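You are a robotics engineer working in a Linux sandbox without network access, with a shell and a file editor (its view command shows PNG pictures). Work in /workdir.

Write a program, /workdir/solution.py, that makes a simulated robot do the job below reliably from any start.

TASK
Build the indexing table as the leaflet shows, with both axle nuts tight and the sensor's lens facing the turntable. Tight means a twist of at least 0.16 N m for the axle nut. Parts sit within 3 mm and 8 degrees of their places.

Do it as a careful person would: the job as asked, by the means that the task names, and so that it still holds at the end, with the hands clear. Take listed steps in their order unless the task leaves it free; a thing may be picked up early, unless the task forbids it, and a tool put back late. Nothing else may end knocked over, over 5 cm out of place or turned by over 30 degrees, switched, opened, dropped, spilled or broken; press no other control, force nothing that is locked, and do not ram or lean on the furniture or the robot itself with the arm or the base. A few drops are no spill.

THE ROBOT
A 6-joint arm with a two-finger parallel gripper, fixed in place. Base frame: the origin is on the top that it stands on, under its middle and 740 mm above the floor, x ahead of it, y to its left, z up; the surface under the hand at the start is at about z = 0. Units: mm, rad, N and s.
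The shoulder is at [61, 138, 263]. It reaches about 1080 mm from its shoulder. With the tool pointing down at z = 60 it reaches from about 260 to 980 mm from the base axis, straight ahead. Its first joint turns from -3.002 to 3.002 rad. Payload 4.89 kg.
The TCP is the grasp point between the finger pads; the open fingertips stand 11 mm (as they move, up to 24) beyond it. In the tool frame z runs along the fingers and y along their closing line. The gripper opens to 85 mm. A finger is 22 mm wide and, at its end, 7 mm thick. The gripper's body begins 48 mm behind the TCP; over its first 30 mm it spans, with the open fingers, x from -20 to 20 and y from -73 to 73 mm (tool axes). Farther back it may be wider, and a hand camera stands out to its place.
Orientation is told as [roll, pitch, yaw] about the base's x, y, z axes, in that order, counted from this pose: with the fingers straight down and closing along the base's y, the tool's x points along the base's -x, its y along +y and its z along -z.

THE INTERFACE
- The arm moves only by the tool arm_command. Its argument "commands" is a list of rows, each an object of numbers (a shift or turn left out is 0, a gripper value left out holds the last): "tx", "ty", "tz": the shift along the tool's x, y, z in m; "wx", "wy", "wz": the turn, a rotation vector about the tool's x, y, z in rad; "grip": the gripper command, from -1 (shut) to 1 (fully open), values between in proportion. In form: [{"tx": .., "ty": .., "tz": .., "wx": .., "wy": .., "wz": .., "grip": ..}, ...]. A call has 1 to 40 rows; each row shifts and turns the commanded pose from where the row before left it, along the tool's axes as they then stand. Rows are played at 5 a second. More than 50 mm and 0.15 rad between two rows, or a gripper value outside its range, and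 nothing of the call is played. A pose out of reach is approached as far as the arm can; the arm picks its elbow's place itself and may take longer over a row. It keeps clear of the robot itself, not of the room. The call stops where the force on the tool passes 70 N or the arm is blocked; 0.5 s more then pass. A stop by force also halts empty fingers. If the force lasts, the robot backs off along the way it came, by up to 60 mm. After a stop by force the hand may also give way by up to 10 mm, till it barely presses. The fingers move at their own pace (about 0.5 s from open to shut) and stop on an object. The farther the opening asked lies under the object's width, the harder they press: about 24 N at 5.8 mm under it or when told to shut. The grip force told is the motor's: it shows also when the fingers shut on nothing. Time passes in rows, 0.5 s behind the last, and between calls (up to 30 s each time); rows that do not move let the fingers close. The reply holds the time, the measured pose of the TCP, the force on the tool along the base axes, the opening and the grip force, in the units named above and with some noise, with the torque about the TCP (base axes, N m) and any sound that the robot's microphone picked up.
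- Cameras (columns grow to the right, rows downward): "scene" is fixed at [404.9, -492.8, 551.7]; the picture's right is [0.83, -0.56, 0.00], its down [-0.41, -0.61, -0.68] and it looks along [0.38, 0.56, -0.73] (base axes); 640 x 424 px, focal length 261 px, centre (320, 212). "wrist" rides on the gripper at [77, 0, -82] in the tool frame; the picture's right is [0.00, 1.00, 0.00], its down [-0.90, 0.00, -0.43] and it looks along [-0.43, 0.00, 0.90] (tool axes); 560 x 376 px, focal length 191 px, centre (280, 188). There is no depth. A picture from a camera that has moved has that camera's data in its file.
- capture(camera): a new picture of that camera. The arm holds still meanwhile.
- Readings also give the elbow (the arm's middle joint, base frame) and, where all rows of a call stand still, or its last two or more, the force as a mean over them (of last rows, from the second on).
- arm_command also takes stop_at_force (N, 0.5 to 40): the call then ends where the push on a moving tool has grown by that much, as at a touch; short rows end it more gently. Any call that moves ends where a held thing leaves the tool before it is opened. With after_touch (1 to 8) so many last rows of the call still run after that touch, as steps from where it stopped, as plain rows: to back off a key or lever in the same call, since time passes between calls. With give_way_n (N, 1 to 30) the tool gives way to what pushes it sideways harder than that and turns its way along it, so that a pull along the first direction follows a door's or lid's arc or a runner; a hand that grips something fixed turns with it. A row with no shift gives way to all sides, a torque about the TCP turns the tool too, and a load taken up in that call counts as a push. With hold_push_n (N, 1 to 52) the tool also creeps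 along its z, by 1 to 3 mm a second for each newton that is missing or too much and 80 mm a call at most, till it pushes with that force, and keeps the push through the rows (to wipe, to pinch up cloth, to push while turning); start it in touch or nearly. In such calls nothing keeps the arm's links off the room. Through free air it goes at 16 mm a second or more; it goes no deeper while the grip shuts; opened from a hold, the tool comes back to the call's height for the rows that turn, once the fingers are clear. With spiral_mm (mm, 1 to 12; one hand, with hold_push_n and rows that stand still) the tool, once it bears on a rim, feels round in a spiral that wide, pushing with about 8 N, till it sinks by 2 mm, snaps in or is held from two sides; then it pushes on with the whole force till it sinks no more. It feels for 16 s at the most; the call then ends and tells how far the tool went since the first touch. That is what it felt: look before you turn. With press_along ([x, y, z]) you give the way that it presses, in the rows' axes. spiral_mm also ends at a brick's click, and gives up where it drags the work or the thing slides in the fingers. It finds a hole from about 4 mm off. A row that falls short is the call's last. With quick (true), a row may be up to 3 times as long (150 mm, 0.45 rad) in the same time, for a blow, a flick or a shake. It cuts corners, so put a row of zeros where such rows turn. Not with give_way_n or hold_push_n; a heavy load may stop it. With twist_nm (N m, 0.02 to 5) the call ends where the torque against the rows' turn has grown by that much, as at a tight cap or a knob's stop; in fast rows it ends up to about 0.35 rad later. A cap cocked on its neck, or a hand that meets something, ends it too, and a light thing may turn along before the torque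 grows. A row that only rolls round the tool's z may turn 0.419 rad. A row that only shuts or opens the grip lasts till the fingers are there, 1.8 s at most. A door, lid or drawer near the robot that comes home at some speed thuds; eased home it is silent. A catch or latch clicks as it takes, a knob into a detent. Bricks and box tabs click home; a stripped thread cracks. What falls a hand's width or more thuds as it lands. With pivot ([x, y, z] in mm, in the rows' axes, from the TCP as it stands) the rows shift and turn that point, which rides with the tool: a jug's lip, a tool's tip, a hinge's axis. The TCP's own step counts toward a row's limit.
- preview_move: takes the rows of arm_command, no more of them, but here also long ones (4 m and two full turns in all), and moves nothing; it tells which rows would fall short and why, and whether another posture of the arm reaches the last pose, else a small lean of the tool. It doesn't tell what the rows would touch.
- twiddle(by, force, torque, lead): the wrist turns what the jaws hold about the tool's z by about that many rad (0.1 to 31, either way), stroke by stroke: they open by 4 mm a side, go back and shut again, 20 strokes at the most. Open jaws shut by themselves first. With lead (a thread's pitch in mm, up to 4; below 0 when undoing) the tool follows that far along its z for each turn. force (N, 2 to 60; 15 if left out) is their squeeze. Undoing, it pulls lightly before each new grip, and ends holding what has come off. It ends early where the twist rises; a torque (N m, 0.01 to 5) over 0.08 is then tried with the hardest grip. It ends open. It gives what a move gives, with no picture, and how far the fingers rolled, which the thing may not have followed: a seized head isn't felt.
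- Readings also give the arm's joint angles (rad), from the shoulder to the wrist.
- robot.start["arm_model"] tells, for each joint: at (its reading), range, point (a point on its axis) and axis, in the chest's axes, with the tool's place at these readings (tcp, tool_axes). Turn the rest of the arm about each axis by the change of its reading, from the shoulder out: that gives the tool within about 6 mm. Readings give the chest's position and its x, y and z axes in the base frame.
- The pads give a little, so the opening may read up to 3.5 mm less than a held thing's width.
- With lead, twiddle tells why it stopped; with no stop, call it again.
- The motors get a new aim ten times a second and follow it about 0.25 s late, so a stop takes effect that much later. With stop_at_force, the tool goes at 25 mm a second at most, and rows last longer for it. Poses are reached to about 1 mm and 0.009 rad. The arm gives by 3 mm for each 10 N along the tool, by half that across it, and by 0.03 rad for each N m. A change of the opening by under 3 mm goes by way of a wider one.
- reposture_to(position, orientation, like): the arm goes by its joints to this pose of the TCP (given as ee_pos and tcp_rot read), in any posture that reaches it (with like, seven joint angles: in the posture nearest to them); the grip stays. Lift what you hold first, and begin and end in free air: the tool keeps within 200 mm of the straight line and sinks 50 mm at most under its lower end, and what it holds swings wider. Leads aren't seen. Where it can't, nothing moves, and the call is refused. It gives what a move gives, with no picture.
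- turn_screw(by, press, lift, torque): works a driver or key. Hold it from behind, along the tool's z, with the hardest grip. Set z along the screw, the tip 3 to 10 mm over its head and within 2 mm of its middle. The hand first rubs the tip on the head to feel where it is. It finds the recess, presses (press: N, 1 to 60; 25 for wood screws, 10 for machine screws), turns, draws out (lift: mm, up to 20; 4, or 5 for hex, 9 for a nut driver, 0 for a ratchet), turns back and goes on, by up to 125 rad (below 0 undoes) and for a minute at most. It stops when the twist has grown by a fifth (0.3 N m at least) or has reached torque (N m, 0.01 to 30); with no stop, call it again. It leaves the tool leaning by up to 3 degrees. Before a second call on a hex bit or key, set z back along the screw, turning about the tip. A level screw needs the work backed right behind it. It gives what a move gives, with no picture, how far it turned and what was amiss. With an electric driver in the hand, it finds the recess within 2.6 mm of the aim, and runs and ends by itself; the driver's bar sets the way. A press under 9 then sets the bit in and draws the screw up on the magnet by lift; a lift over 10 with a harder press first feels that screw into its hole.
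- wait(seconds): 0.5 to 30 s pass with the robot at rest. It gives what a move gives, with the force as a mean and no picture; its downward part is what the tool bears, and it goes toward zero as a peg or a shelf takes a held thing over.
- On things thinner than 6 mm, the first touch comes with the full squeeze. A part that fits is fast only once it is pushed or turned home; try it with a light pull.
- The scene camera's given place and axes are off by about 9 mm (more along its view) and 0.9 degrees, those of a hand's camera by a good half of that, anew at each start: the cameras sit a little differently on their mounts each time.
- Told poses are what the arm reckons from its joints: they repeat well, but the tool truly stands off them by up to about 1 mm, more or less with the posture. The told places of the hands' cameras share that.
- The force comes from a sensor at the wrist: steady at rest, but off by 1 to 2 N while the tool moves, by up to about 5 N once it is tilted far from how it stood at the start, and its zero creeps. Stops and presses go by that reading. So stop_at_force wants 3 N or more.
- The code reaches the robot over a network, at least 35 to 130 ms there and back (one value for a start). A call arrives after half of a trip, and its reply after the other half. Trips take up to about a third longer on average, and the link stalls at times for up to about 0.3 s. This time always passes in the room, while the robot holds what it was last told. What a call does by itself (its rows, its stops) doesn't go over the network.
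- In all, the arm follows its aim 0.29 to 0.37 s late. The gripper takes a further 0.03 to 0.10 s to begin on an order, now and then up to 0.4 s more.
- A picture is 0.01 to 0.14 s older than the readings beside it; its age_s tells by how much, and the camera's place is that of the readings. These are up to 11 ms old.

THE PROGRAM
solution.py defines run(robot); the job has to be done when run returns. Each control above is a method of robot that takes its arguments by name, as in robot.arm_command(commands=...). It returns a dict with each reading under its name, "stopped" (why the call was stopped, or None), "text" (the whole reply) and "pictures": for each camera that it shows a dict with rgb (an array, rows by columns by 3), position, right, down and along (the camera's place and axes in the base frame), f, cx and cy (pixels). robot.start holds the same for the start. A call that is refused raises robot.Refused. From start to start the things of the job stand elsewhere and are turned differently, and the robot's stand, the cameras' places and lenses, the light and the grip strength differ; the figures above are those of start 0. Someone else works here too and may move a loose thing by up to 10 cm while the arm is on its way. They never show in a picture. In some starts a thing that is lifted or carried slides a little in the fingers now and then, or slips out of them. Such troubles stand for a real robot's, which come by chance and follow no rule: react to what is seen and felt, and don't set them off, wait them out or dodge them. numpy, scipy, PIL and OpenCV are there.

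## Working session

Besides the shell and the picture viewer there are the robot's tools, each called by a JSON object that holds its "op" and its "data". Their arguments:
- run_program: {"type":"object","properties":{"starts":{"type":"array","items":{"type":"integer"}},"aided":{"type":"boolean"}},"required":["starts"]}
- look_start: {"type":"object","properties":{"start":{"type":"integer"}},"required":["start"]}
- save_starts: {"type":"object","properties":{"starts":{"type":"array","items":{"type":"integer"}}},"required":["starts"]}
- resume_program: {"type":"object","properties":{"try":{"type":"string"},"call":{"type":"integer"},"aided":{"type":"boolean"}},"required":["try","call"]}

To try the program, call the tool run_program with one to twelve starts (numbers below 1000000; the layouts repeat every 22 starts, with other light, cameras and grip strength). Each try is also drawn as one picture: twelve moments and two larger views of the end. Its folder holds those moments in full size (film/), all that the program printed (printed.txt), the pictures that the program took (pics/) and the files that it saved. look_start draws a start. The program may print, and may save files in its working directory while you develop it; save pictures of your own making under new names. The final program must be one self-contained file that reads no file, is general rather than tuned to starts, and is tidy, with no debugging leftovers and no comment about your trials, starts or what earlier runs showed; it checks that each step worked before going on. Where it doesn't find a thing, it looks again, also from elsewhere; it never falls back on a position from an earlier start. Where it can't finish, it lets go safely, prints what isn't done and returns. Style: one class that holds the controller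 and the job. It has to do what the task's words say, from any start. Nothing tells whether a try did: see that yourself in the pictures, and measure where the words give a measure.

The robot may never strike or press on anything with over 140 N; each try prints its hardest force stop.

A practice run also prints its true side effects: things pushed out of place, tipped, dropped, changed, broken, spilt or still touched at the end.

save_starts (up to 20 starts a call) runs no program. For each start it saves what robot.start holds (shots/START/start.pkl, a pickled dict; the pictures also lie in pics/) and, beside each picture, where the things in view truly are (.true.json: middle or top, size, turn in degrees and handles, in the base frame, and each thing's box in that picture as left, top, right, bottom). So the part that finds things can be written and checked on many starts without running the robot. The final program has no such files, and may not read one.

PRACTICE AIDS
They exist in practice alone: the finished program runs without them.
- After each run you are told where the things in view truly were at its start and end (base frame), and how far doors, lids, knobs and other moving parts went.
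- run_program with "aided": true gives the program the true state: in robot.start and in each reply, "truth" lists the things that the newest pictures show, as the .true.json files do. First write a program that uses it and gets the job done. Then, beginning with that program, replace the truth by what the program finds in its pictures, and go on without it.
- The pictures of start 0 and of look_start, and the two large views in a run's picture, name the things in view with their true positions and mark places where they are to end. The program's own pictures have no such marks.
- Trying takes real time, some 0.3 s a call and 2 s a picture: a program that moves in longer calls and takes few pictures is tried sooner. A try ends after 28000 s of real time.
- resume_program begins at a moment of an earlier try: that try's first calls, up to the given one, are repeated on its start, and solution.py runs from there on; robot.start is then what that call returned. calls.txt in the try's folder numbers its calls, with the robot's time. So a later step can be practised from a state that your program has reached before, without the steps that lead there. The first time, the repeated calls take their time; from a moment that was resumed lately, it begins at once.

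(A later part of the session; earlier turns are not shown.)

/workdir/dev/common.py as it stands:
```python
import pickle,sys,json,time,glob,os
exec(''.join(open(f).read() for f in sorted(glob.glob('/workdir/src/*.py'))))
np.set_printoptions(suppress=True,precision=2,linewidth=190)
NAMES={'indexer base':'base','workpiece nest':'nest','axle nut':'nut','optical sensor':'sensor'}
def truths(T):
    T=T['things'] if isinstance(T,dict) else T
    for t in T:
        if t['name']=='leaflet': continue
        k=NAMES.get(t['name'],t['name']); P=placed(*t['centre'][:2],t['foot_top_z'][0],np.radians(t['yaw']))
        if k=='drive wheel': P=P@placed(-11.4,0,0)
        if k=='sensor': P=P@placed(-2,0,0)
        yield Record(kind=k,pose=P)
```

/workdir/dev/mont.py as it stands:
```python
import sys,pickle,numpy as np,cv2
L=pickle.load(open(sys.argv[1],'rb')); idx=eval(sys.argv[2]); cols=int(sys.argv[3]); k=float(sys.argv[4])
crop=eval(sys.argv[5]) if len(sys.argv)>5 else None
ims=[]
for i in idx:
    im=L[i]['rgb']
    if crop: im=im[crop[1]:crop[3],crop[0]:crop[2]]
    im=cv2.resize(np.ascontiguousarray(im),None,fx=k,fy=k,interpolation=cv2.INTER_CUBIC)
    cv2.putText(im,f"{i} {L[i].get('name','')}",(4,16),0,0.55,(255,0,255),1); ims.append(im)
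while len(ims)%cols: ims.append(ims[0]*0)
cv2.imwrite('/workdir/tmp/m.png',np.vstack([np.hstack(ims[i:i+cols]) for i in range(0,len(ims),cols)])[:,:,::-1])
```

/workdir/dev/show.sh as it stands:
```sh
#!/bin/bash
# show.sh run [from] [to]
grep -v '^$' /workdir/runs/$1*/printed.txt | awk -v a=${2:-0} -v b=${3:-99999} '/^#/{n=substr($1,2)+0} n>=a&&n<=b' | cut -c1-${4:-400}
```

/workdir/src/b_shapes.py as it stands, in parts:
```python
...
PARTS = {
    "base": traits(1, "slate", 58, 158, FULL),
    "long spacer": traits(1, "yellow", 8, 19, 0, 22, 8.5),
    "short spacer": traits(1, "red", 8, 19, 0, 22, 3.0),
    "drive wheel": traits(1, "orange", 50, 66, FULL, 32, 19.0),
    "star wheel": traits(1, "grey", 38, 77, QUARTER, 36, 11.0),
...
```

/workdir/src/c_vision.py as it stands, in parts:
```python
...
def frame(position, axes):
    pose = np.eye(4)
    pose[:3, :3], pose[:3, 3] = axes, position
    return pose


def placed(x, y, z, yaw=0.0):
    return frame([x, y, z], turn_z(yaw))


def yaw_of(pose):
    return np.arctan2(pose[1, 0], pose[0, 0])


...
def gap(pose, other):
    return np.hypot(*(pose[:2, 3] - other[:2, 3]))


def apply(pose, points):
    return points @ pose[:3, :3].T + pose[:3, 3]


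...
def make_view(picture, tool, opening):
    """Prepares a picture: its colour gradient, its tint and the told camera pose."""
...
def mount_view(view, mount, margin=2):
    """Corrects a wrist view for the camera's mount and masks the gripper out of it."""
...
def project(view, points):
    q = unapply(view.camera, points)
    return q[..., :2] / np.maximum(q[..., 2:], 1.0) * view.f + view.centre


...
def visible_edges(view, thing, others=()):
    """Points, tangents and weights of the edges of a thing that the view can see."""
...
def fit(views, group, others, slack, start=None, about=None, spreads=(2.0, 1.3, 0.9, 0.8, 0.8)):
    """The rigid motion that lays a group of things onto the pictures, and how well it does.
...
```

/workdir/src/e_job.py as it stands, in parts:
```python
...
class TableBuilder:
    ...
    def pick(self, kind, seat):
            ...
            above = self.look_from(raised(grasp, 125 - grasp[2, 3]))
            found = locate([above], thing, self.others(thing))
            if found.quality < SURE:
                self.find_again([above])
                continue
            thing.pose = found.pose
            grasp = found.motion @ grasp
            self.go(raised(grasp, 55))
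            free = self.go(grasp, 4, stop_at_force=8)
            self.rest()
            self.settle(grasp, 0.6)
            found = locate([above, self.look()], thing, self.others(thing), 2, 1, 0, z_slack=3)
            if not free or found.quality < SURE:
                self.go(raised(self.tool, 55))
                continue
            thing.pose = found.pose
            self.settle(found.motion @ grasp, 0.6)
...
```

View /workdir/runs/010_start0/film.png

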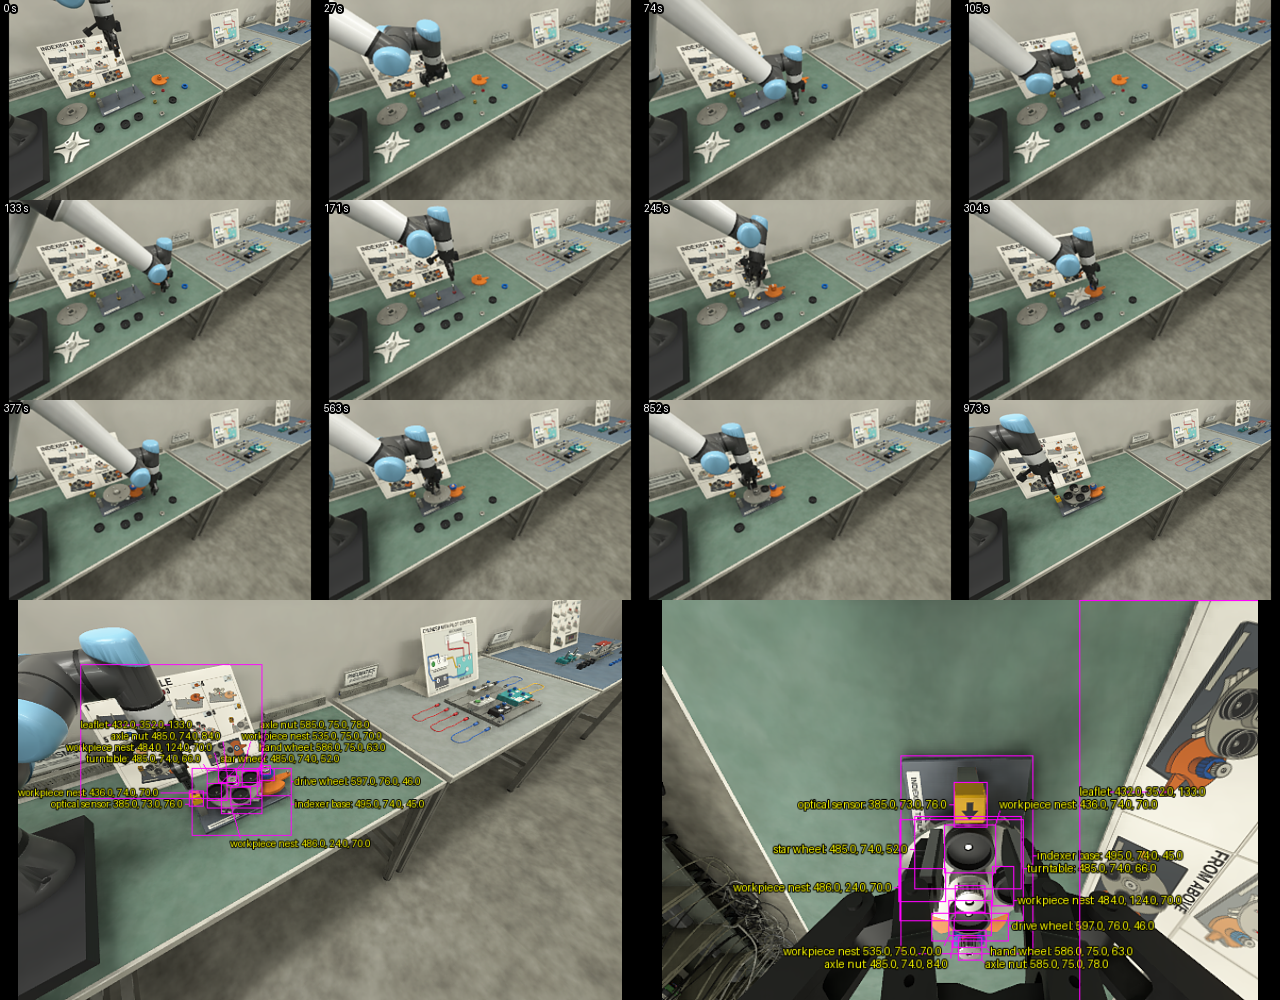

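```bash
cd /workdir; dev/show.sh 010 90 450 600 | grep -v 'settle\|rest<\|PIC\|grip<\|travel\|go<pick' | grep -v "go<place<build n[0-9]*  p" | sed 's/<build//; s/stop_at_force/saf/'
```

```text
#100 t162 go<place n39 {'saf': 8} p[585.7, 74.2, 37.2] r[-0.007, -0.002, -0.183] F[0.7, 0.5, 1.4] w21.9 stopped in row 39: the force on the tool changed by as much as was asked; the commanded pose now lies on the row's line, as far along as the tool got
    FIT see_built base q0.88 n147 [495.48 73.17 -0.56 y0.5 t0.0] d[-0.08 -0.36 -0.  ] dy0.0 TRUE [495.00 74.00 0.00 y1.0 t0.0] 0
    FIT place short spacer q0.91 n37 [584.68 73.77 11.44 y0.5 t0.0] d[-0.88 -0.48 -0.  ] dy0.0 TRUE [585.00 75.00 12.00 y56.0 t0.0] 0
    FIT pick drive wheel q0.87 n126 [790.79 100.76 -1.12 y-3.7 t0.0] d[ 0.49 -0.21 -0.  ] dy0.3 TRUE [790.63 101.80 0.00 y-4.0 t0.0] 0
    FIT pick drive wheel q0.86 n219 [790.53 100.78 -0.73 y-3.8 t0.0] d[-0.26  0.02  0.39] dy-0.0 TRUE [790.63 101.80 0.00 y-4.0 t0.0] 0
    FIT see_held drive wheel q0.83 n90 [585.70 73.54 93.47 y0.6 t0.3] d[-0.12 -0.35  0.  ] dy0.3 TRUE [585.60 74.00 94.00 y0.0 t0.0] 0
    FIT see_built base q0.83 n86 [495.72 73.27 -0.21 y0.3 t0.0] d[0.23 0.11 0.35] dy-0.1 TRUE [495.00 74.00 0.00 y1.0 t0.0] 0
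#129 t206 go<place n35 {'saf': 8} p[585.7, 74.5, 63.6] r[-0.005, -0.002, 0.011] F[0.1, 0.3, 0.8] w32.1 
    FIT see_built base q0.83 n114 [495.51 73.39 -0.46 y0.5 t0.0] d[-0.2   0.12 -0.25] dy0.2 TRUE [495.00 74.00 0.00 y1.0 t0.0] 0
    FIT place drive wheel q0.84 n116 [584.99 73.97 21.79 y0.3 t0.0] d[-0.72  0.14 -0.  ] dy-0.0 TRUE [585.60 75.00 22.00 y0.0 t0.0] 0
    FIT pick star wheel q0.84 n117 [206.78 -80.38 3.09 y26.0 t0.0] d[-1.99 -0.46  0.  ] dy0.0 TRUE [207.00 -80.00 0.00 y26.0 t0.0] 0
    FIT pick star wheel q0.89 n226 [206.86 -80.32 -0.36 y25.9 t0.0] d[ 0.09  0.06 -3.45] dy-0.1 TRUE [207.00 -80.00 0.00 y26.0 t0.0] 0
    FIT see_held star wheel q0.25 n101 [486.15 75.57 102.06 y87.7 t0.1] d[ 0.67  3.36 -0.  ] dy-2.5 TRUE [484.00 72.00 77.00 y90.0 t0.0] 19
    FIT see_built base q0.69 n103 [495.68 73.33 -0.34 y0.6 t0.0] d[ 0.16 -0.07  0.12] dy0.1 TRUE [495.00 74.00 0.00 y1.0 t0.0] 0
#170 t259 go<place n34 {'saf': 8} p[490.2, 73.7, 127.2] r[-0.012, 0.545, 0.642] F[0.7, -0.3, 1.4] w37.5 stopped in row 4: the force on the tool changed by as much as was asked; the commanded pose now lies on the row's line, as far along as the tool got
#172 t264 place<run n10 {'hold_push_n': 10, 'spiral_mm': 3} p[484.6, 71.4, 121.9] r[0.024, 0.52, 0.659] F[1.6, 1.2, 0.5] w37.5 stopped in row 10: it sank and bears again, or is held from two sides; the commanded pose is now the measured one
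    TEXT mean force: [1.25, 1.96, 5.47] | moment: [0.0, 0.16, -0.08] | joints allow a turn about the tool's z of: [3.491, -2.443] | the tool went since the first touch: [-5.2, -1.8, -5.1] | stopped in row 10: it sank and bears again, or is held from two sides; the commanded pose is now the measured one
#173 t266 go<place n30 {'saf': 8} p[486.7, 73.2, 115.4] r[0.026, 0.516, 0.66] F[3.5, 2.9, -0.4] w37.5 stopped in row 6: the force on the tool changed by as much as was asked; the commanded pose now lies on the row's line, as far along as the tool got
    FIT see_built base q0.75 n192 [496.05 73.37 -0.29 y0.5 t0.0] d[0.37 0.04 0.06] dy-0.1 TRUE [495.00 74.00 0.00 y1.0 t0.0] 0
    FIT place star wheel q0.44 n86 [485.80 74.35 28.66 y92.2 t0.0] d[ 0.12  1.13 -0.  ] dy1.6 TRUE [485.00 74.00 35.00 y93.0 t0.0] 1
    FIT pick hand wheel q0.93 n63 [896.24 -48.57 -1.24 y-22.0 t0.0] d[ 0.02 -0.22 -0.  ] dy-0.8 TRUE [896.00 -47.00 0.00 y68.0 t0.0] 0
    FIT pick hand wheel q0.96 n127 [896.07 -48.56 -0.98 y-22.0 t0.0] d[-0.17  0.    0.26] dy-0.0 TRUE [896.00 -47.00 0.00 y68.0 t0.0] 0
    FIT see_held hand wheel q0.93 n56 [585.77 73.84 94.12 y0.0 t0.3] d[ 0.29 -0.16  0.  ] dy-0.2 TRUE [585.00 75.00 95.00 y90.0 t0.0] 0
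    FIT see_built base q0.52 n209 [496.11 73.29 -0.20 y0.6 t0.0] d[ 0.06 -0.08  0.08] dy0.1 TRUE [495.00 74.00 0.00 y1.0 t0.0] 0
#198 t304 go<place n18 {'saf': 8} p[585.9, 74.0, 79.3] r[-0.002, 0.002, 0.014] F[-0.4, 0.1, 1.7] w42.0 stopped in row 18: the force on the tool changed by as much as was asked; the commanded pose now lies on the row's line, as far along as the tool got
    FIT see_built base q0.61 n276 [495.42 73.28 0.20 y0.6 t0.0] d[-0.69 -0.01  0.4 ] dy-0.0 TRUE [495.00 74.00 0.00 y1.0 t0.0] 0
    FIT place hand wheel q0.88 n59 [585.68 73.78 55.04 y0.9 t0.0] d[ 0.09 -0.25 -0.  ] dy0.5 TRUE [585.00 75.00 56.00 y91.0 t0.0] 1
    FIT pick turntable q0.95 n163 [234.38 121.38 -0.79 y18.3 t0.0] d[-0.1   0.03  0.  ] dy0.5 TRUE [234.00 122.00 0.00 y17.0 t0.0] 0
    FIT pick turntable q0.92 n316 [234.48 121.20 -0.74 y17.4 t0.0] d[ 0.1  -0.17  0.05] dy-0.9 TRUE [234.00 122.00 0.00 y17.0 t0.0] 0
    FIT see_held turntable q0.90 n133 [486.26 73.19 100.47 y2.9 t0.2] d[ 0.38 -0.34  0.  ] dy0.6 TRUE [486.00 74.00 101.00 y2.0 t0.0] 0
    FIT see_built base q0.68 n68 [496.11 73.47 0.26 y0.6 t0.0] d[0.68 0.19 0.06] dy0.0 TRUE [495.00 74.00 0.00 y1.0 t0.0] 0
#231 t350 go<place n21 {'saf': 8} p[489.1, 73.6, 94.2] r[-0.005, 0.41, -0.146] F[1.6, -2.2, -3.1] w41.7 stopped in row 18: the force on the tool changed by as much as was asked; the commanded pose now lies on the row's line, as far along as the tool got
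#233 t356 place<run n10 {'hold_push_n': 10, 'spiral_mm': 3} p[487.9, 72.8, 94.0] r[0.005, 0.395, -0.135] F[2.7, -1.4, -2.7] w41.7 stopped in row 10: it sank and bears again, or is held from two sides; the commanded pose is now the measured one
    TEXT mean force: [3.09, -3.06, 4.43] | moment: [0.2, 0.15, -0.09] | joints allow a turn about the tool's z of: [2.967, -2.967] | the tool went since the first touch: [-1.2, -0.8, 0.0] | stopped in row 10: it sank and bears again, or is held from two sides; the commanded pose is now the measured one
#234 t357 go<place n6 {'saf': 8} p[487.9, 72.9, 94.1] r[0.005, 0.395, -0.135] F[1.8, -1.6, -3.0] w41.7 stopped in row 3: the force on the tool changed by as much as was asked; the commanded pose now lies on the row's line, as far along as the tool got
    FIT see_built base q0.73 n240 [495.65 73.26 -0.50 y0.6 t0.0] d[-0.45 -0.21 -0.76] dy-0.0 TRUE [495.00 74.00 0.00 y1.0 t0.0] 0
    FIT place turntable q0.31 n162 [485.17 74.51 55.20 y1.4 t0.0] d[-0.69  0.07  0.  ] dy-0.9 TRUE [485.00 74.00 62.00 y2.0 t0.0] 1
    FIT pick nut q0.91 n49 [686.40 12.96 -1.20 y0.0 t0.0] d[ 0.08  0.04 -0.  ] dy0.0 TRUE [686.00 14.00 0.00 y-105.0 t0.0] 0
    FIT pick nut q0.93 n98 [686.13 12.94 -0.67 y0.0 t0.0] d[-0.27 -0.02  0.53] dy0.0 TRUE [686.00 14.00 0.00 y-105.0 t0.0] 0
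    FIT see_held nut q0.71 n42 [485.54 73.57 101.73 y0.5 t0.4] d[-0.04 -0.2  -0.  ] dy-0.0 TRUE [486.00 74.00 102.00 y-104.0 t0.0] 1
    FIT see_built base q0.50 n339 [495.67 73.18 -0.43 y0.5 t0.0] d[ 0.01 -0.08  0.07] dy-0.1 TRUE [495.00 74.00 0.00 y1.0 t0.0] 0
#267 t400 go<place n11 {'saf': 8} p[486.0, 73.5, 109.2] r[-0.007, -0.004, -0.186] F[-0.3, 0.2, 0.9] w28.8 stopped in row 7: the force on the tool changed by as much as was asked; the commanded pose now lies on the row's line, as far along as the tool got
#269 t465 place<run n0 {'by': 31, 'force': 20, 'torque': 0.3, 'lead': 1.25} p[485.3, 73.4, 104.6] r[0.005, 0.0, -2.81] F[0.5, 0.3, 0.2] w44.1 
    TEXT mean force: [0.51, 0.21, 0.15] | moment: [-0.08, 0.07, -0.03] | fingers rolled: 18.326 | strokes: 7
#270 t526 place<run n0 {'by': 31, 'force': 20, 'torque': 0.3, 'lead': 1.25} p[485.9, 72.5, 100.4] r[-0.007, -0.007, -2.812] F[0.3, 0.9, 0.2] w43.5 
    TEXT mean force: [-0.06, 0.76, 0.54] | moment: [-0.13, 0.03, -0.02] | fingers rolled: 15.708 | strokes: 6
#271 t563 place<run n0 {'by': 31, 'force': 20, 'torque': 0.3, 'lead': 1.25} p[484.9, 73.7, 99.6] r[0.0, 0.01, -0.831] F[0.5, 0.6, 0.4] w43.5 the twist at the wrist rose to the torque asked for
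    TEXT mean force: [0.36, 0.32, 0.74] | moment: [-0.08, 0.07, -0.01] | fingers rolled: 3.613 | strokes: 4 | stopped: the twist at the wrist rose to the torque asked for
    FIT see_built base q0.58 n247 [495.37 71.97 -0.38 y0.2 t0.0] d[-0.3  -1.21  0.05] dy-0.2 TRUE [495.00 74.00 0.00 y1.0 t0.0] 0
    FIT place nut q0.74 n48 [485.91 72.09 74.57 y0.5 t0.0] d[ 0.24 -1.01  0.  ] dy0.0 TRUE [485.00 74.00 77.00 y-100.0 t0.0] 0
    FIT pick nut q0.91 n48 [641.42 -152.63 -1.14 y0.0 t0.0] d[ 0.18 -0.46 -0.  ] dy0.0 TRUE [641.00 -152.00 0.00 y38.0 t0.0] 0
    FIT pick nut q0.93 n98 [641.34 -152.50 -0.81 y0.0 t0.0] d[-0.08  0.13  0.32] dy0.0 TRUE [641.00 -152.00 0.00 y38.0 t0.0] 0
    FIT see_held nut q0.89 n42 [585.40 72.08 93.99 y15.2 t0.3] d[-0.09 -0.21  0.  ] dy0.0 TRUE [585.00 73.00 95.00 y53.0 t0.0] 1
    FIT see_built base q0.60 n257 [495.85 72.26 -0.21 y1.4 t0.0] d[0.48 0.3  0.18] dy1.2 TRUE [495.00 74.00 0.00 y1.0 t0.0] 0
#293 t593 go<place n11 {'saf': 8} p[585.4, 74.7, 103.1] r[0.0, -0.003, -0.11] F[0.6, 0.2, -1.9] w28.8 stopped in row 6: the force on the tool changed by as much as was asked; the commanded pose now lies on the row's line, as far along as the tool got
#295 t658 place<run n0 {'by': 31, 'force': 20, 'torque': 0.3, 'lead': 1.25} p[584.9, 74.9, 101.4] r[0.005, -0.012, -2.731] F[0.4, 0.8, 0.5] w42.9 
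    TEXT mean force: [0.19, 0.87, 0.54] | moment: [-0.11, 0.04, -0.04] | fingers rolled: 18.326 | strokes: 7
#296 t719 place<run n0 {'by': 31, 'force': 20, 'torque': 0.3, 'lead': 1.25} p[585.3, 74.8, 98.7] r[-0.016, -0.01, -2.732] F[0.4, 0.3, 0.4] w43.5 
    TEXT mean force: [0.41, 0.31, -0.03] | moment: [-0.03, 0.08, -0.03] | fingers rolled: 15.708 | strokes: 6
#297 t767 place<run n0 {'by': 31, 'force': 20, 'torque': 0.3, 'lead': 1.25} p[584.9, 74.9, 97.6] r[0.005, 0.012, -0.391] F[0.0, 0.7, 0.8] w42.9 the twist at the wrist rose to the torque asked for
    TEXT mean force: [0.16, 0.5, 0.91] | moment: [-0.09, 0.0, -0.03] | fingers rolled: 6.772 | strokes: 5 | stopped: the twist at the wrist rose to the torque asked for
    FIT see_built base q0.69 n293 [495.70 72.21 -0.38 y1.7 t0.0] d[-0.15 -0.05 -0.17] dy0.3 TRUE [495.00 74.00 0.00 y1.0 t0.0] 0
    FIT place nut q0.75 n49 [586.27 74.42 68.79 y16.4 t0.0] d[ 0.45 -0.04 -0.  ] dy0.0 TRUE [585.00 75.00 71.00 y-92.0 t0.0] 0
    FIT pick nest q0.91 n112 [525.51 -100.03 -0.93 y-0.0 t0.0] d[-0.12  0.09  0.  ] dy0.0 TRUE [526.00 -99.00 0.00 y-159.0 t0.0] 0
    FIT pick nest q0.84 n225 [525.70 -100.37 -1.21 y-0.0 t0.0] d[ 0.18 -0.34 -0.28] dy0.0 TRUE [526.00 -99.00 0.00 y-159.0 t0.0] 0
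    FIT see_held nest q0.52 n92 [535.65 74.82 80.49 y17.3 t0.1] d[-0.06 -0.08 -0.  ] dy0.0 TRUE [536.00 75.00 82.00 y-141.0 t0.0] 0
    FIT see_built base q0.65 n239 [495.69 72.35 -0.42 y1.8 t0.0] d[-0.02  0.13 -0.05] dy0.1 TRUE [495.00 74.00 0.00 y1.0 t0.0] 0
#329 t808 go<place n7 {'saf': 8} p[535.9, 75.5, 84.7] r[0.0, 0.003, -0.089] F[-0.3, 0.7, 5.8] w48.0 
    FIT see_built base q0.70 n360 [495.89 72.27 -0.34 y1.8 t0.0] d[ 0.21 -0.08  0.09] dy0.0 TRUE [495.00 74.00 0.00 y1.0 t0.0] 0
    FIT place nest q0.66 n112 [534.74 75.45 61.28 y17.6 t0.0] d[-0.39 -0.2  -0.  ] dy0.0 TRUE [535.00 76.00 62.00 y-141.0 t0.0] 0
    FIT pick nest q0.84 n112 [448.48 -105.86 -1.06 y0.0 t0.0] d[0.04 0.23 0.  ] dy0.0 TRUE [448.00 -105.00 0.00 y-10.0 t0.0] 0
    FIT pick nest q0.80 n225 [448.58 -105.94 -1.07 y0.0 t0.0] d[ 0.1  -0.08 -0.02] dy0.0 TRUE [448.00 -105.00 0.00 y-10.0 t0.0] 0
    FIT see_held nest q0.69 n92 [483.71 123.00 80.93 y-27.4 t0.2] d[ 0.13 -0.35  0.  ] dy0.0 TRUE [483.00 124.00 82.00 y-38.0 t0.0] 0
    FIT see_built base q0.48 n301 [495.77 72.37 -0.27 y1.5 t0.0] d[-0.12  0.1   0.07] dy-0.4 TRUE [495.00 74.00 0.00 y1.0 t0.0] 0
#366 t857 go<place n7 {'saf': 8} p[483.6, 123.8, 84.6] r[-0.009, 0.0, -0.866] F[-0.7, 0.9, 6.0] w48.0 
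    FIT see_built base q0.58 n416 [495.61 72.45 -0.19 y1.3 t0.0] d[-0.16  0.08  0.08] dy-0.1 TRUE [495.00 74.00 0.00 y1.0 t0.0] 0
    FIT place nest q0.64 n112 [482.99 123.38 61.43 y-27.7 t0.0] d[-0.29 -0.04 -0.  ] dy0.0 TRUE [483.00 124.00 62.00 y-38.0 t0.0] 0
    FIT pick nest q0.84 n109 [333.06 -53.65 -1.56 y-0.0 t0.0] d[0.25 0.12 0.  ] dy0.0 TRUE [333.00 -53.00 0.00 y-176.0 t0.0] 0
    FIT pick nest q0.85 n222 [333.11 -53.69 -1.37 y-0.0 t0.0] d[ 0.05 -0.04  0.19] dy0.0 TRUE [333.00 -53.00 0.00 y-176.0 t0.0] 0
    FIT see_held nest q0.53 n93 [434.76 71.99 81.23 y32.1 t0.2] d[-0.37 -0.04  0.  ] dy-0.0 TRUE [435.00 73.00 82.00 y-144.0 t0.0] 0
    FIT see_built base q0.59 n306 [495.63 73.37 0.11 y0.4 t0.0] d[0.02 0.92 0.29] dy-0.9 TRUE [495.00 74.00 0.00 y1.0 t0.0] 0
#389 t889 go<place n7 {'saf': 8} p[436.5, 73.7, 84.6] r[-0.009, 0.119, -0.242] F[-1.5, -0.5, 6.1] w47.7 
    FIT see_built base q0.53 n513 [495.70 72.35 -0.11 y0.1 t0.0] d[ 0.07 -1.02 -0.22] dy-0.3 TRUE [495.00 74.00 0.00 y1.0 t0.0] 0
    FIT place nest q0.67 n112 [435.34 73.41 61.81 y31.2 t0.0] d[ 0.17 -0.2   0.  ] dy0.0 TRUE [436.00 74.00 62.00 y-145.0 t0.0] 0
    FIT pick nest q0.90 n112 [752.41 -103.72 -1.57 y-0.0 t0.0] d[ 0.23 -0.09  0.  ] dy0.0 TRUE [752.00 -103.00 0.00 y-170.0 t0.0] 0
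    FIT pick nest q0.88 n225 [752.36 -103.65 -1.02 y-0.0 t0.0] d[-0.04  0.07  0.56] dy0.0 TRUE [752.00 -103.00 0.00 y-170.0 t0.0] 0
    FIT see_held nest q0.72 n91 [485.48 22.41 79.69 y-73.8 t0.2] d[ 0.34 -0.78 -0.  ] dy0.0 TRUE [485.00 24.00 81.00 y116.0 t0.0] 0
    FIT see_built base q0.49 n618 [496.19 71.93 -0.83 y-0.0 t0.0] d[ 0.49 -0.42 -0.72] dy-0.1 TRUE [495.00 74.00 0.00 y1.0 t0.0] 0
#416 t928 go<place n8 {'saf': 8} p[486.5, 24.0, 83.4] r[0.002, -0.003, -1.297] F[0.2, 0.4, 2.3] w47.7 stopped in row 8: the force on the tool changed by as much as was asked; the commanded pose now lies on the row's line, as far along as the tool got
    FIT see_built base q0.58 n718 [496.11 72.39 -1.03 y0.2 t0.0] d[-0.08  0.47 -0.2 ] dy0.3 TRUE [495.00 74.00 0.00 y1.0 t0.0] 0
    FIT place nest q0.67 n112 [486.33 23.70 60.87 y-74.2 t0.0] d[-0.09  0.41  0.  ] dy0.0 TRUE [486.00 24.00 62.00 y116.0 t0.0] 0
    FIT pick sensor q0.81 n53 [363.05 198.69 -0.89 y-32.0 t0.0] d[ 0.6  -0.05  0.  ] dy-1.0 TRUE [362.29 199.03 0.00 y-31.0 t0.0] 0
    FIT pick sensor q0.78 n107 [363.43 198.35 -2.00 y-31.5 t0.0] d[ 0.39 -0.34 -1.11] dy0.5 TRUE [362.29 199.03 0.00 y-31.0 t0.0] 0
    FIT see_held sensor q0.90 n41 [383.50 71.20 89.70 y0.9 t0.3] d[ 0.04  0.02 -0.  ] dy0.8 TRUE [382.00 71.97 92.00 y1.0 t0.0] 0
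    FIT see_built base q0.58 n319 [495.89 72.66 -0.67 y-0.1 t0.0] d[-0.22  0.27  0.36] dy-0.3 TRUE [495.00 74.00 0.00 y1.0 t0.0] 0
#445 t967 go<place n12 {'saf': 8} p[384.1, 72.7, 95.5] r[0.007, -0.008, -0.009] F[0.6, 0.8, 1.2] w24.0 stopped in row 12: the force on the tool changed by as much as was asked; the commanded pose now lies on the row's line, as far along as the tool got
    FIT see_built base q0.55 n531 [495.68 72.77 -0.67 y0.2 t0.0] d[-0.21  0.11 -0.  ] dy0.3 TRUE [495.00 74.00 0.00 y1.0 t0.0] 0
    FIT place sensor q0.75 n53 [383.30 72.58 61.33 y0.2 t0.0] d[-0.6 -0.2  0. ] dy0.3 TRUE [383.00 73.00 62.00 y0.0 t0.0] 0
REAL 796.4533779621124 calls 450
```

```bash
cd /workdir; dev/show.sh 010 134 182 260 | grep -v 'rest<settle' | sed 's/<build//; s/stop_at_force/saf/'; dev/show.sh 010 | grep -A2 "grip<pick" | grep -A1 rest.pick | cut -c1-130; python dev/mont.py runs/010_start0/log.pkl "[25,26,27,28,29,36,37,38,39]" 3 1 "(0,0,560,376)"
```

```text
#134 PIC 24 look<place
    FIT see_built base q0.83 n114 [495.51 73.39 -0.46 y0.5 t0.0] d[-0.2   0.12 -0.25] dy0.2 TRUE [495.00 74.00 0.00 y1.0 t0.0] 0
    FIT place drive wheel q0.84 n116 [584.99 73.97 21.79 y0.3 t0.0] d[-0.72  0.14 -0.  ] dy-0.0 TRUE [585.60 75.00 22.00 y0.0 t0.0] 0
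#135 t214 grip<pick n3  p[586.0, 74.0, 150.1] r[-0.005, -0.002, 0.011] F[0.0, 0.4, 0.0] w52.5 
#136 t218 travel<look_from<pick n15  p[220.7, -85.1, 127.2] r[-0.004, 0.544, -0.534] F[1.1, -2.3, -0.4] w52.5 
#137 t219 rest<travel<look_from n0  p[221.0, -85.1, 127.3] r[-0.005, 0.544, -0.534] F[1.5, -2.4, -0.3] w52.5 
#138 PIC 25 look<look_from<pick
    FIT pick star wheel q0.84 n117 [206.78 -80.38 3.09 y26.0 t0.0] d[-1.99 -0.46  0.  ] dy0.0 TRUE [207.00 -80.00 0.00 y26.0 t0.0] 0
#139 t220 go<pick n1  p[212.3, -84.0, 95.0] r[-0.004, 0.546, -0.532] F[0.6, -2.3, -0.1] w52.5 
#140 t224 go<pick n14 {'saf': 8} p[213.3, -84.7, 38.8] r[0.005, 0.538, -0.522] F[0.6, -1.9, -0.3] w52.5 
#141 t225 rest<pick n0  p[213.2, -84.6, 38.9] r[0.005, 0.536, -0.522] F[0.5, -1.9, -0.1] w52.5 
#142 t226 go<settle<pick n1  p[212.4, -84.2, 38.7] r[0.005, 0.536, -0.522] F[0.7, -2.1, -0.3] w52.5 
#144 PIC 26 look<pick
    FIT pick star wheel q0.89 n226 [206.86 -80.32 -0.36 y25.9 t0.0] d[ 0.09  0.06 -3.45] dy-0.1 TRUE [207.00 -80.00 0.00 y26.0 t0.0] 0
#145 t228 go<settle<pick n1  p[212.7, -83.0, 36.2] r[-0.005, 0.538, -0.536] F[1.1, -2.1, -0.2] w52.5 
#147 t231 go<settle<pick n1  p[213.3, -84.6, 35.6] r[-0.003, 0.546, -0.536] F[0.7, -2.0, -0.2] w52.5 
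#149 t233 go<settle<pick n1  p[213.0, -83.1, 35.8] r[0.005, 0.536, -0.522] F[1.1, -2.1, -0.2] w52.5 
#151 t235 go<settle<pick n1  p[212.3, -83.9, 36.7] r[-0.003, 0.546, -0.527] F[0.8, -1.9, -0.4] w52.5 
#153 t238 grip<pick n3  p[212.4, -83.8, 36.7] r[-0.003, 0.546, -0.527] F[0.9, -1.8, -0.8] w38.1 
#154 t239 rest<pick n0  p[212.4, -83.8, 36.7] r[-0.003, 0.546, -0.527] F[1.2, -1.8, -0.6] w38.1 
#155 t241 go<place n4  p[212.5, -83.6, 66.1] r[-0.003, 0.546, -0.527] F[1.1, -1.9, -2.2] w38.1 
#156 t245 travel<place n16  p[491.0, 76.3, 139.0] r[-0.004, 0.548, 0.597] F[1.1, -0.4, -0.7] w37.5 
#157 t246 rest<travel<place n0  p[490.9, 76.0, 139.1] r[-0.003, 0.548, 0.595] F[1.2, -0.6, -0.8] w37.5 
#158 PIC 27 look<place
    FIT see_held star wheel q0.25 n101 [486.15 75.57 102.06 y87.7 t0.1] d[ 0.67  3.36 -0.  ] dy-2.5 TRUE [484.00 72.00 77.00 y90.0 t0.0] 19
    FIT see_built base q0.69 n103 [495.68 73.33 -0.34 y0.6 t0.0] d[ 0.16 -0.07  0.12] dy0.1 TRUE [495.00 74.00 0.00 y1.0 t0.0] 0
#159 t247 go<place n1  p[490.7, 73.4, 129.3] r[-0.012, 0.545, 0.644] F[1.4, -0.4, -0.4] w37.5 
#160 t249 rest<place n0  p[490.6, 73.3, 129.4] r[-0.012, 0.545, 0.642] F[1.5, -0.3, -0.2] w37.5 
#161 t250 go<settle<place n1  p[490.3, 74.5, 129.8] r[0.003, 0.539, 0.651] F[1.0, -0.9, -0.8] w37.5 
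#163 t252 go<settle<place n1  p[490.0, 73.5, 129.6] r[0.0, 0.548, 0.65] F[1.5, -0.1, -0.8] w37.5 
#165 t254 go<settle<place n1  p[490.5, 74.1, 130.1] r[0.0, 0.548, 0.641] F[1.4, -0.3, -1.0] w37.5 
#167 t256 go<settle<place n1  p[490.5, 74.1, 129.6] r[-0.012, 0.543, 0.642] F[1.4, -0.3, -0.5] w37.5 
#169 PIC 28 look<place
#170 t259 go<place n34 {'saf': 8} p[490.2, 73.7, 127.2] r[-0.012, 0.545, 0.642] F[0.7, -0.3, 1.4] w37.5 stopped in row 4: the force on the tool changed by as much as was asked; the commanded pose now lies on the row's line, as far along as the 
#171 t261 rest<place n0  p[490.2, 73.7, 127.2] r[-0.012, 0.545, 0.642] F[0.8, -0.3, 1.2] w37.5 
#172 t264 place<run n10 {'hold_push_n': 10, 'spiral_mm': 3} p[484.6, 71.4, 121.9] r[0.024, 0.52, 0.659] F[1.6, 1.2, 0.5] w37.5 stopped in row 10: it sank and bears again, or is held from two sides; the commanded pose is now the measured one
    TEXT mean force: [1.25, 1.96, 5.47] | moment: [0.0, 0.16, -0.08] | joints allow a turn about the tool's z of: [3.491, -2.443] | the tool went since the first touch: [-5.2, -1.8, -5.1] | stopped in row 10: it sank and bears again, or is held from two sides;
#173 t266 go<place n30 {'saf': 8} p[486.7, 73.2, 115.4] r[0.026, 0.516, 0.66] F[3.5, 2.9, -0.4] w37.5 stopped in row 6: the force on the tool changed by as much as was asked; the commanded pose now lies on the row's line, as far along as the to
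#174 t267 rest<place n0  p[486.6, 73.0, 115.5] r[0.026, 0.513, 0.662] F[5.0, 4.6, 0.3] w37.5 
#175 t269 grip<place n3  p[486.6, 73.1, 115.3] r[0.028, 0.513, 0.661] F[1.1, -0.1, 0.8] w46.5 
#176 t270 go<place n3  p[484.6, 71.7, 150.8] r[0.024, 0.52, 0.66] F[1.4, -0.4, 0.3] w46.5 
#177 t272 rest<place n0  p[484.7, 71.6, 150.6] r[0.024, 0.522, 0.66] F[1.2, -0.4, 0.1] w46.5 
#178 PIC 29 look<place
    FIT see_built base q0.75 n192 [496.05 73.37 -0.29 y0.5 t0.0] d[0.37 0.04 0.06] dy-0.1 TRUE [495.00 74.00 0.00 y1.0 t0.0] 0
    FIT place star wheel q0.44 n86 [485.80 74.35 28.66 y92.2 t0.0] d[ 0.12  1.13 -0.  ] dy1.6 TRUE [485.00 74.00 35.00 y93.0 t0.0] 1
#179 t274 grip<pick n3  p[484.7, 71.6, 150.6] r[0.024, 0.522, 0.66] F[1.1, -0.3, 0.3] w58.5 
#180 t278 travel<look_from<pick n14  p[896.7, -48.0, 125.5] r[0.0, 0.004, -0.372] F[0.1, 0.0, 0.5] w58.5 
#181 t279 rest<travel<look_from n0  p[896.4, -47.8, 125.5] r[0.0, 0.002, -0.37] F[0.6, 0.3, 0.8] w58.5 
#182 PIC 30 look<look_from<pick
    FIT pick hand wheel q0.93 n63 [896.24 -48.57 -1.24 y-22.0 t0.0] d[ 0.02 -0.22 -0.  ] dy-0.8 TRUE [896.00 -47.00 0.00 y68.0 t0.0] 0
#44 t77 rest<pick<build n0  p[655.1, -58.5, 31.0] r[-0.007, 0.002, -0.391] F[-0.1, 0.1, 0.7] w21.9 
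#45 t78 go<place<build n3  p[655.9, -59.1, 60.7] r[-0.007, 0.002, -0.391] F[-0.4, 0.0, -0.8] w21.9 
--
#82 t133 rest<pick<build n0  p[753.2, -0.1, 25.2] r[-0.002, 0.002, -0.192] F[0.0, 0.6, 0.5] w21.9 
#83 t135 go<place<build n4  p[752.8, -0.4, 54.5] r[-0.002, 0.002, -0.192] F[0.2, 0.4, -0.2] w21.9 
--
#117 t185 rest<pick<build n0  p[790.8, 100.9, 41.7] r[-0.004, 0.004, -0.061] F[0.5, 0.5, 0.3] w32.1 
#118 t187 go<place<build n3  p[790.6, 100.9, 71.8] r[-0.004, 0.004, -0.061] F[0.0, 0.6, -1.8] w32.1 
--
#154 t239 rest<pick<build n0  p[212.4, -83.8, 36.7] r[-0.003, 0.546, -0.527] F[1.2, -1.8, -0.6] w38.1 
#155 t241 go<place<build n4  p[212.5, -83.6, 66.1] r[-0.003, 0.546, -0.527] F[1.1, -1.9, -2.2] w38.1 
--
#190 t290 rest<pick<build n0  p[896.3, -48.9, 23.5] r[-0.002, -0.002, -0.382] F[0.4, 0.4, 0.3] w42.0 
#191 t292 go<place<build n4  p[896.2, -48.6, 53.1] r[-0.002, 0.0, -0.382] F[0.1, 0.4, -0.2] w42.0 
--
#213 t325 rest<pick<build n0  p[238.4, 121.8, 30.9] r[-0.003, 0.413, 0.129] F[1.0, -1.2, 0.5] w41.7 
#214 t326 go<place<build n3  p[237.8, 121.6, 62.0] r[-0.003, 0.413, 0.129] F[1.3, -1.0, -3.6] w41.7 
--
#249 t378 rest<pick<build n0  p[686.4, 13.0, 25.2] r[0.0, -0.002, -0.195] F[0.0, 0.3, 0.8] w28.8 
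#250 t379 go<place<build n4  p[686.1, 13.0, 54.9] r[0.0, -0.002, -0.197] F[-0.1, 0.1, -0.4] w28.8 
--
#285 t582 rest<pick<build n0  p[641.2, -152.8, 24.9] r[0.003, -0.002, -0.393] F[0.3, 0.7, 1.1] w28.8 
#286 t584 go<place<build n3  p[641.1, -152.5, 54.9] r[0.003, 0.0, -0.393] F[0.2, 0.2, -0.5] w28.8 
--
#315 t791 rest<pick<build n0  p[526.2, -100.7, 23.4] r[0.0, 0.002, -0.391] F[0.2, 0.5, 1.0] w48.0 
#316 t792 go<place<build n4  p[525.7, -100.2, 53.6] r[0.0, 0.002, -0.391] F[-0.3, 0.1, -0.1] w48.0 
--
#348 t834 rest<pick<build n0  p[448.3, -106.1, 23.0] r[-0.002, 0.0, -0.386] F[-0.1, 0.4, 1.1] w48.0 
#349 t836 go<place<build n4  p[448.0, -106.0, 53.5] r[-0.002, 0.0, -0.386] F[0.3, 0.2, 0.8] w48.0 
--
#381 t878 rest<pick<build n0  p[333.7, -54.3, 22.9] r[-0.005, 0.12, -0.785] F[0.2, -0.1, 2.1] w47.7 
#382 t880 go<place<build n4  p[333.4, -54.2, 53.2] r[-0.005, 0.12, -0.785] F[0.5, -0.1, -0.1] w47.7 
--
#408 t916 rest<pick<build n0  p[751.9, -103.8, 22.4] r[0.0, -0.002, -0.002] F[0.2, 0.0, 0.8] w47.7 
#409 t917 go<place<build n4  p[751.7, -103.4, 52.1] r[0.002, 0.0, 0.0] F[0.5, 0.0, 0.1] w47.7 
--
#437 t956 rest<pick<build n0  p[363.0, 198.1, 33.8] r[0.005, -0.007, -0.543] F[0.4, -0.1, 0.7] w24.0 
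#438 t957 go<place<build n3  p[363.4, 198.1, 63.4] r[0.005, -0.007, -0.543] F[0.2, 0.2, 0.1] w24.0 
```

View /workdir/tmp/m.png

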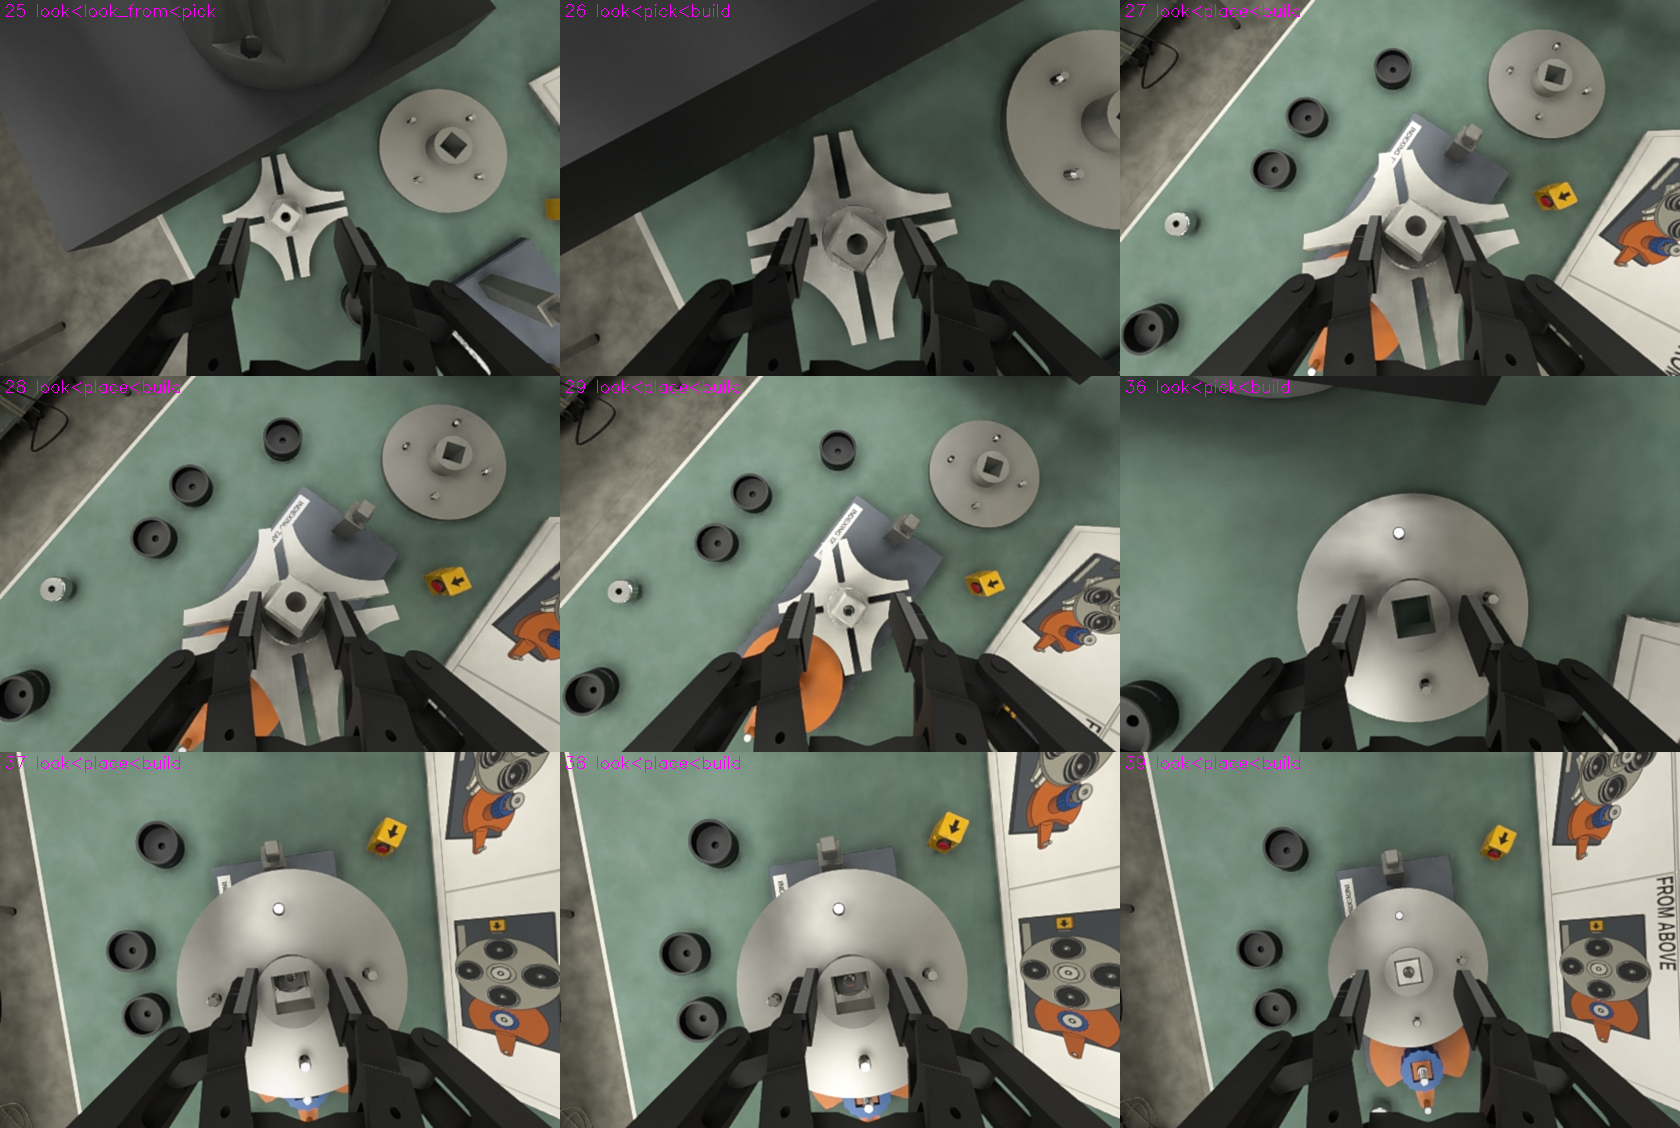

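```bash
cd /workdir; cat >> dev/common.py <<'E'
def load(run):
    return pickle.load(open(glob.glob(f'/workdir/runs/{run}*/log.pkl')[0],'rb'))
def getview(p,mount=None):
    st=pickle.loads(p['state']); m=st['mount'] if mount is None else mount
    v=mount_view(make_view(p,frame(p['p'],p['R']),p['w']),np.eye(4) if m is None else m); v.rgb=p['rgb']; v.state=Record(**st); return v
def overlay(v,things,centre=None,half=70,k=4,draw=True):
    c=project(v,centre[None])[0] if centre is not None else np.array([280,188])
    x0,y0=int(c[0])-half,int(c[1])-half
    im=cv2.warpAffine(v.rgb,np.array([[k,0,-k*x0],[0,k,-k*y0]],float),(2*half*k,2*half*k),flags=cv2.INTER_CUBIC)
    for t in things if draw else []:
        e=visible_edges(v,t,things)
        for (x,y),w in zip(project(v,e.points),e.weights): cv2.circle(im,(int(round((x-x0)*k)),int(round((y-y0)*k))),1,(255,0,0) if w>.5 else (0,255,255),-1)
    return im
def sheet(ims,cols,name='m'):
    ims=list(ims)
    while len(ims)%cols: ims.append(ims[0]*0)
    cv2.imwrite(f'/workdir/tmp/{name}.png',np.vstack([np.hstack(ims[i:i+cols]) for i in range(0,len(ims),cols)])[:,:,::-1])
def ps(P): return f"[{P[0,3]:.2f} {P[1,3]:.2f} {P[2,3]:.2f} y{np.degrees(yaw_of(P)):.1f} t{np.degrees(np.arccos(min(abs(P[2,2]),1))):.1f}]"
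E
cat > tmp/t4.py <<'E'
exec(open('dev/common.py').read())
L=load('010'); ims=[]
v=getview(L[26]); t=[t for t in getview(L[27]).state.loose if t.kind=='star wheel']; ims+=[overlay(v,t,t[0].pose[:3,3]+[0,0,20],55,5,d) for d in (0,1)]
V=[getview(L[i]) for i in (49,52,54,57,59,62,64,67,69,72,74,50,55,60,70)]
B=V[10].state.built
for t in B:
    if 'spacer' in t.kind: continue
    use=[v for v in V if sum(x.kind==t.kind and gap(x.pose,t.pose)<9 for x in v.state.built)]
    best=max((fit(use,[t],[o for o in B if o is not t],(9,9,9,0,0,1 if PARTS[t.kind].period else 0),placed(0,0,z)) for z in (0,1.5,3)),key=lambda f:f.quality)
    t.pose=best.pose; print(t.kind,ps(np.linalg.inv(B[0].pose)@t.pose),round(best.quality,2),round(best.seen))
for i in (50,55,70,53):
    v=getview(L[i]); ims.append(overlay(v,B[:9],apply(B[0].pose,np.array([40,0,70.])),91,3,0)[:546,:546]); ims[-1]=cv2.resize(ims[-1],(550,550))
sheet(ims,3)
for i in (44,49,74): print([(t['name'],t['foot_top_z'],t['size']) for t in (L[i]['truth']['things'] if isinstance(L[i]['truth'],dict) else L[i]['truth']) if t['foot_top_z'][0]>5])
print(L[74]['truth'].keys() if isinstance(L[74]['truth'],dict) else L[74]['truth'][0])
E
python tmp/t4.py
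```

```text
base [0.00 -0.00 0.00 y-0.0 t0.0] 0.74 1227
drive wheel [89.93 0.04 21.96 y0.8 t0.0] 0.85 342
star wheel [-9.79 -0.36 28.75 y90.0 t0.0] 0.67 30
hand wheel [90.25 -0.07 55.79 y1.0 t0.0] 0.63 231
turntable [-9.93 -0.14 55.92 y0.3 t0.0] 0.77 1105
nut [-9.81 0.05 76.76 y-0.4 t0.0] 0.66 508
nut [90.01 -0.05 70.83 y14.0 t0.0] 0.76 430
nest [40.33 0.58 61.14 y15.1 t0.0] 0.48 919
nest [-10.06 49.83 61.62 y-29.7 t0.0] 0.66 393
nest [-59.30 0.21 61.22 y30.4 t0.0] 0.68 380
nest [-10.70 -50.05 61.06 y-75.1 t0.0] 0.17 4
[('short spacer', [12.0, 22.0], [22.0, 22.0, 10.0]), ('long spacer', [12.0, 29.0], [22.0, 22.0, 17.0]), ('drive wheel', [22.0, 69.0], [135.0, 112.0, 47.0]), ('star wheel', [29.0, 75.0], [120.0, 120.0, 46.0]), ('turntable', [56.0, 76.0], [150.0, 150.0, 20.0]), ('hand wheel', [56.0, 70.0], [42.0, 42.0, 14.0]), ('axle nut', [77.0, 91.0], [29.0, 29.0, 14.0])]
[('short spacer', [12.0, 22.0], [22.0, 22.0, 10.0]), ('long spacer', [12.0, 29.0], [22.0, 22.0, 17.0]), ('drive wheel', [22.0, 69.0], [135.0, 112.0, 47.0]), ('star wheel', [29.0, 75.0], [120.0, 120.0, 46.0]), ('turntable', [56.0, 76.0], [150.0, 150.0, 20.0]), ('hand wheel', [56.0, 70.0], [42.0, 42.0, 14.0]), ('axle nut', [71.0, 85.0], [29.0, 29.0, 14.0]), ('axle nut', [77.0, 91.0], [29.0, 29.0, 14.0])]
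[('short spacer', [12.0, 22.0], [22.0, 22.0, 10.0]), ('long spacer', [12.0, 29.0], [22.0, 22.0, 17.0]), ('drive wheel', [22.0, 69.0], [135.0, 112.0, 47.0]), ('star wheel', [29.0, 75.0], [120.0, 120.0, 46.0]), ('turntable', [56.0, 76.0], [150.0, 150.0, 20.0]), ('hand wheel', [56.0, 70.0], [42.0, 42.0, 14.0]), ('workpiece nest', [62.0, 78.0], [48.0, 48.0, 16.0]), ('workpiece nest', [62.0, 78.0], [48.0, 48.0, 16.0]), ('workpiece nest', [62.0, 78.0], [48.0, 48.0, 16.0]), ('workpiece nest', [62.0, 78.0], [48.0, 48.0, 16.0]), ('optical sensor', [62.0, 90.0], [28.0, 24.0, 28.0]), ('axle nut', [71.0, 85.0], [29.0, 29.0, 14.0]), ('axle nut', [77.0, 91.0], [29.0, 29.0, 14.0])]
{'name': 'indexer base', 'centre': [495.0, 74.0, 45.0], 'size': [260.0, 140.0, 89.0], 'yaw': 1.0, 'tilt': 0, 'foot_top_z': [0.0, 89.0]}
```

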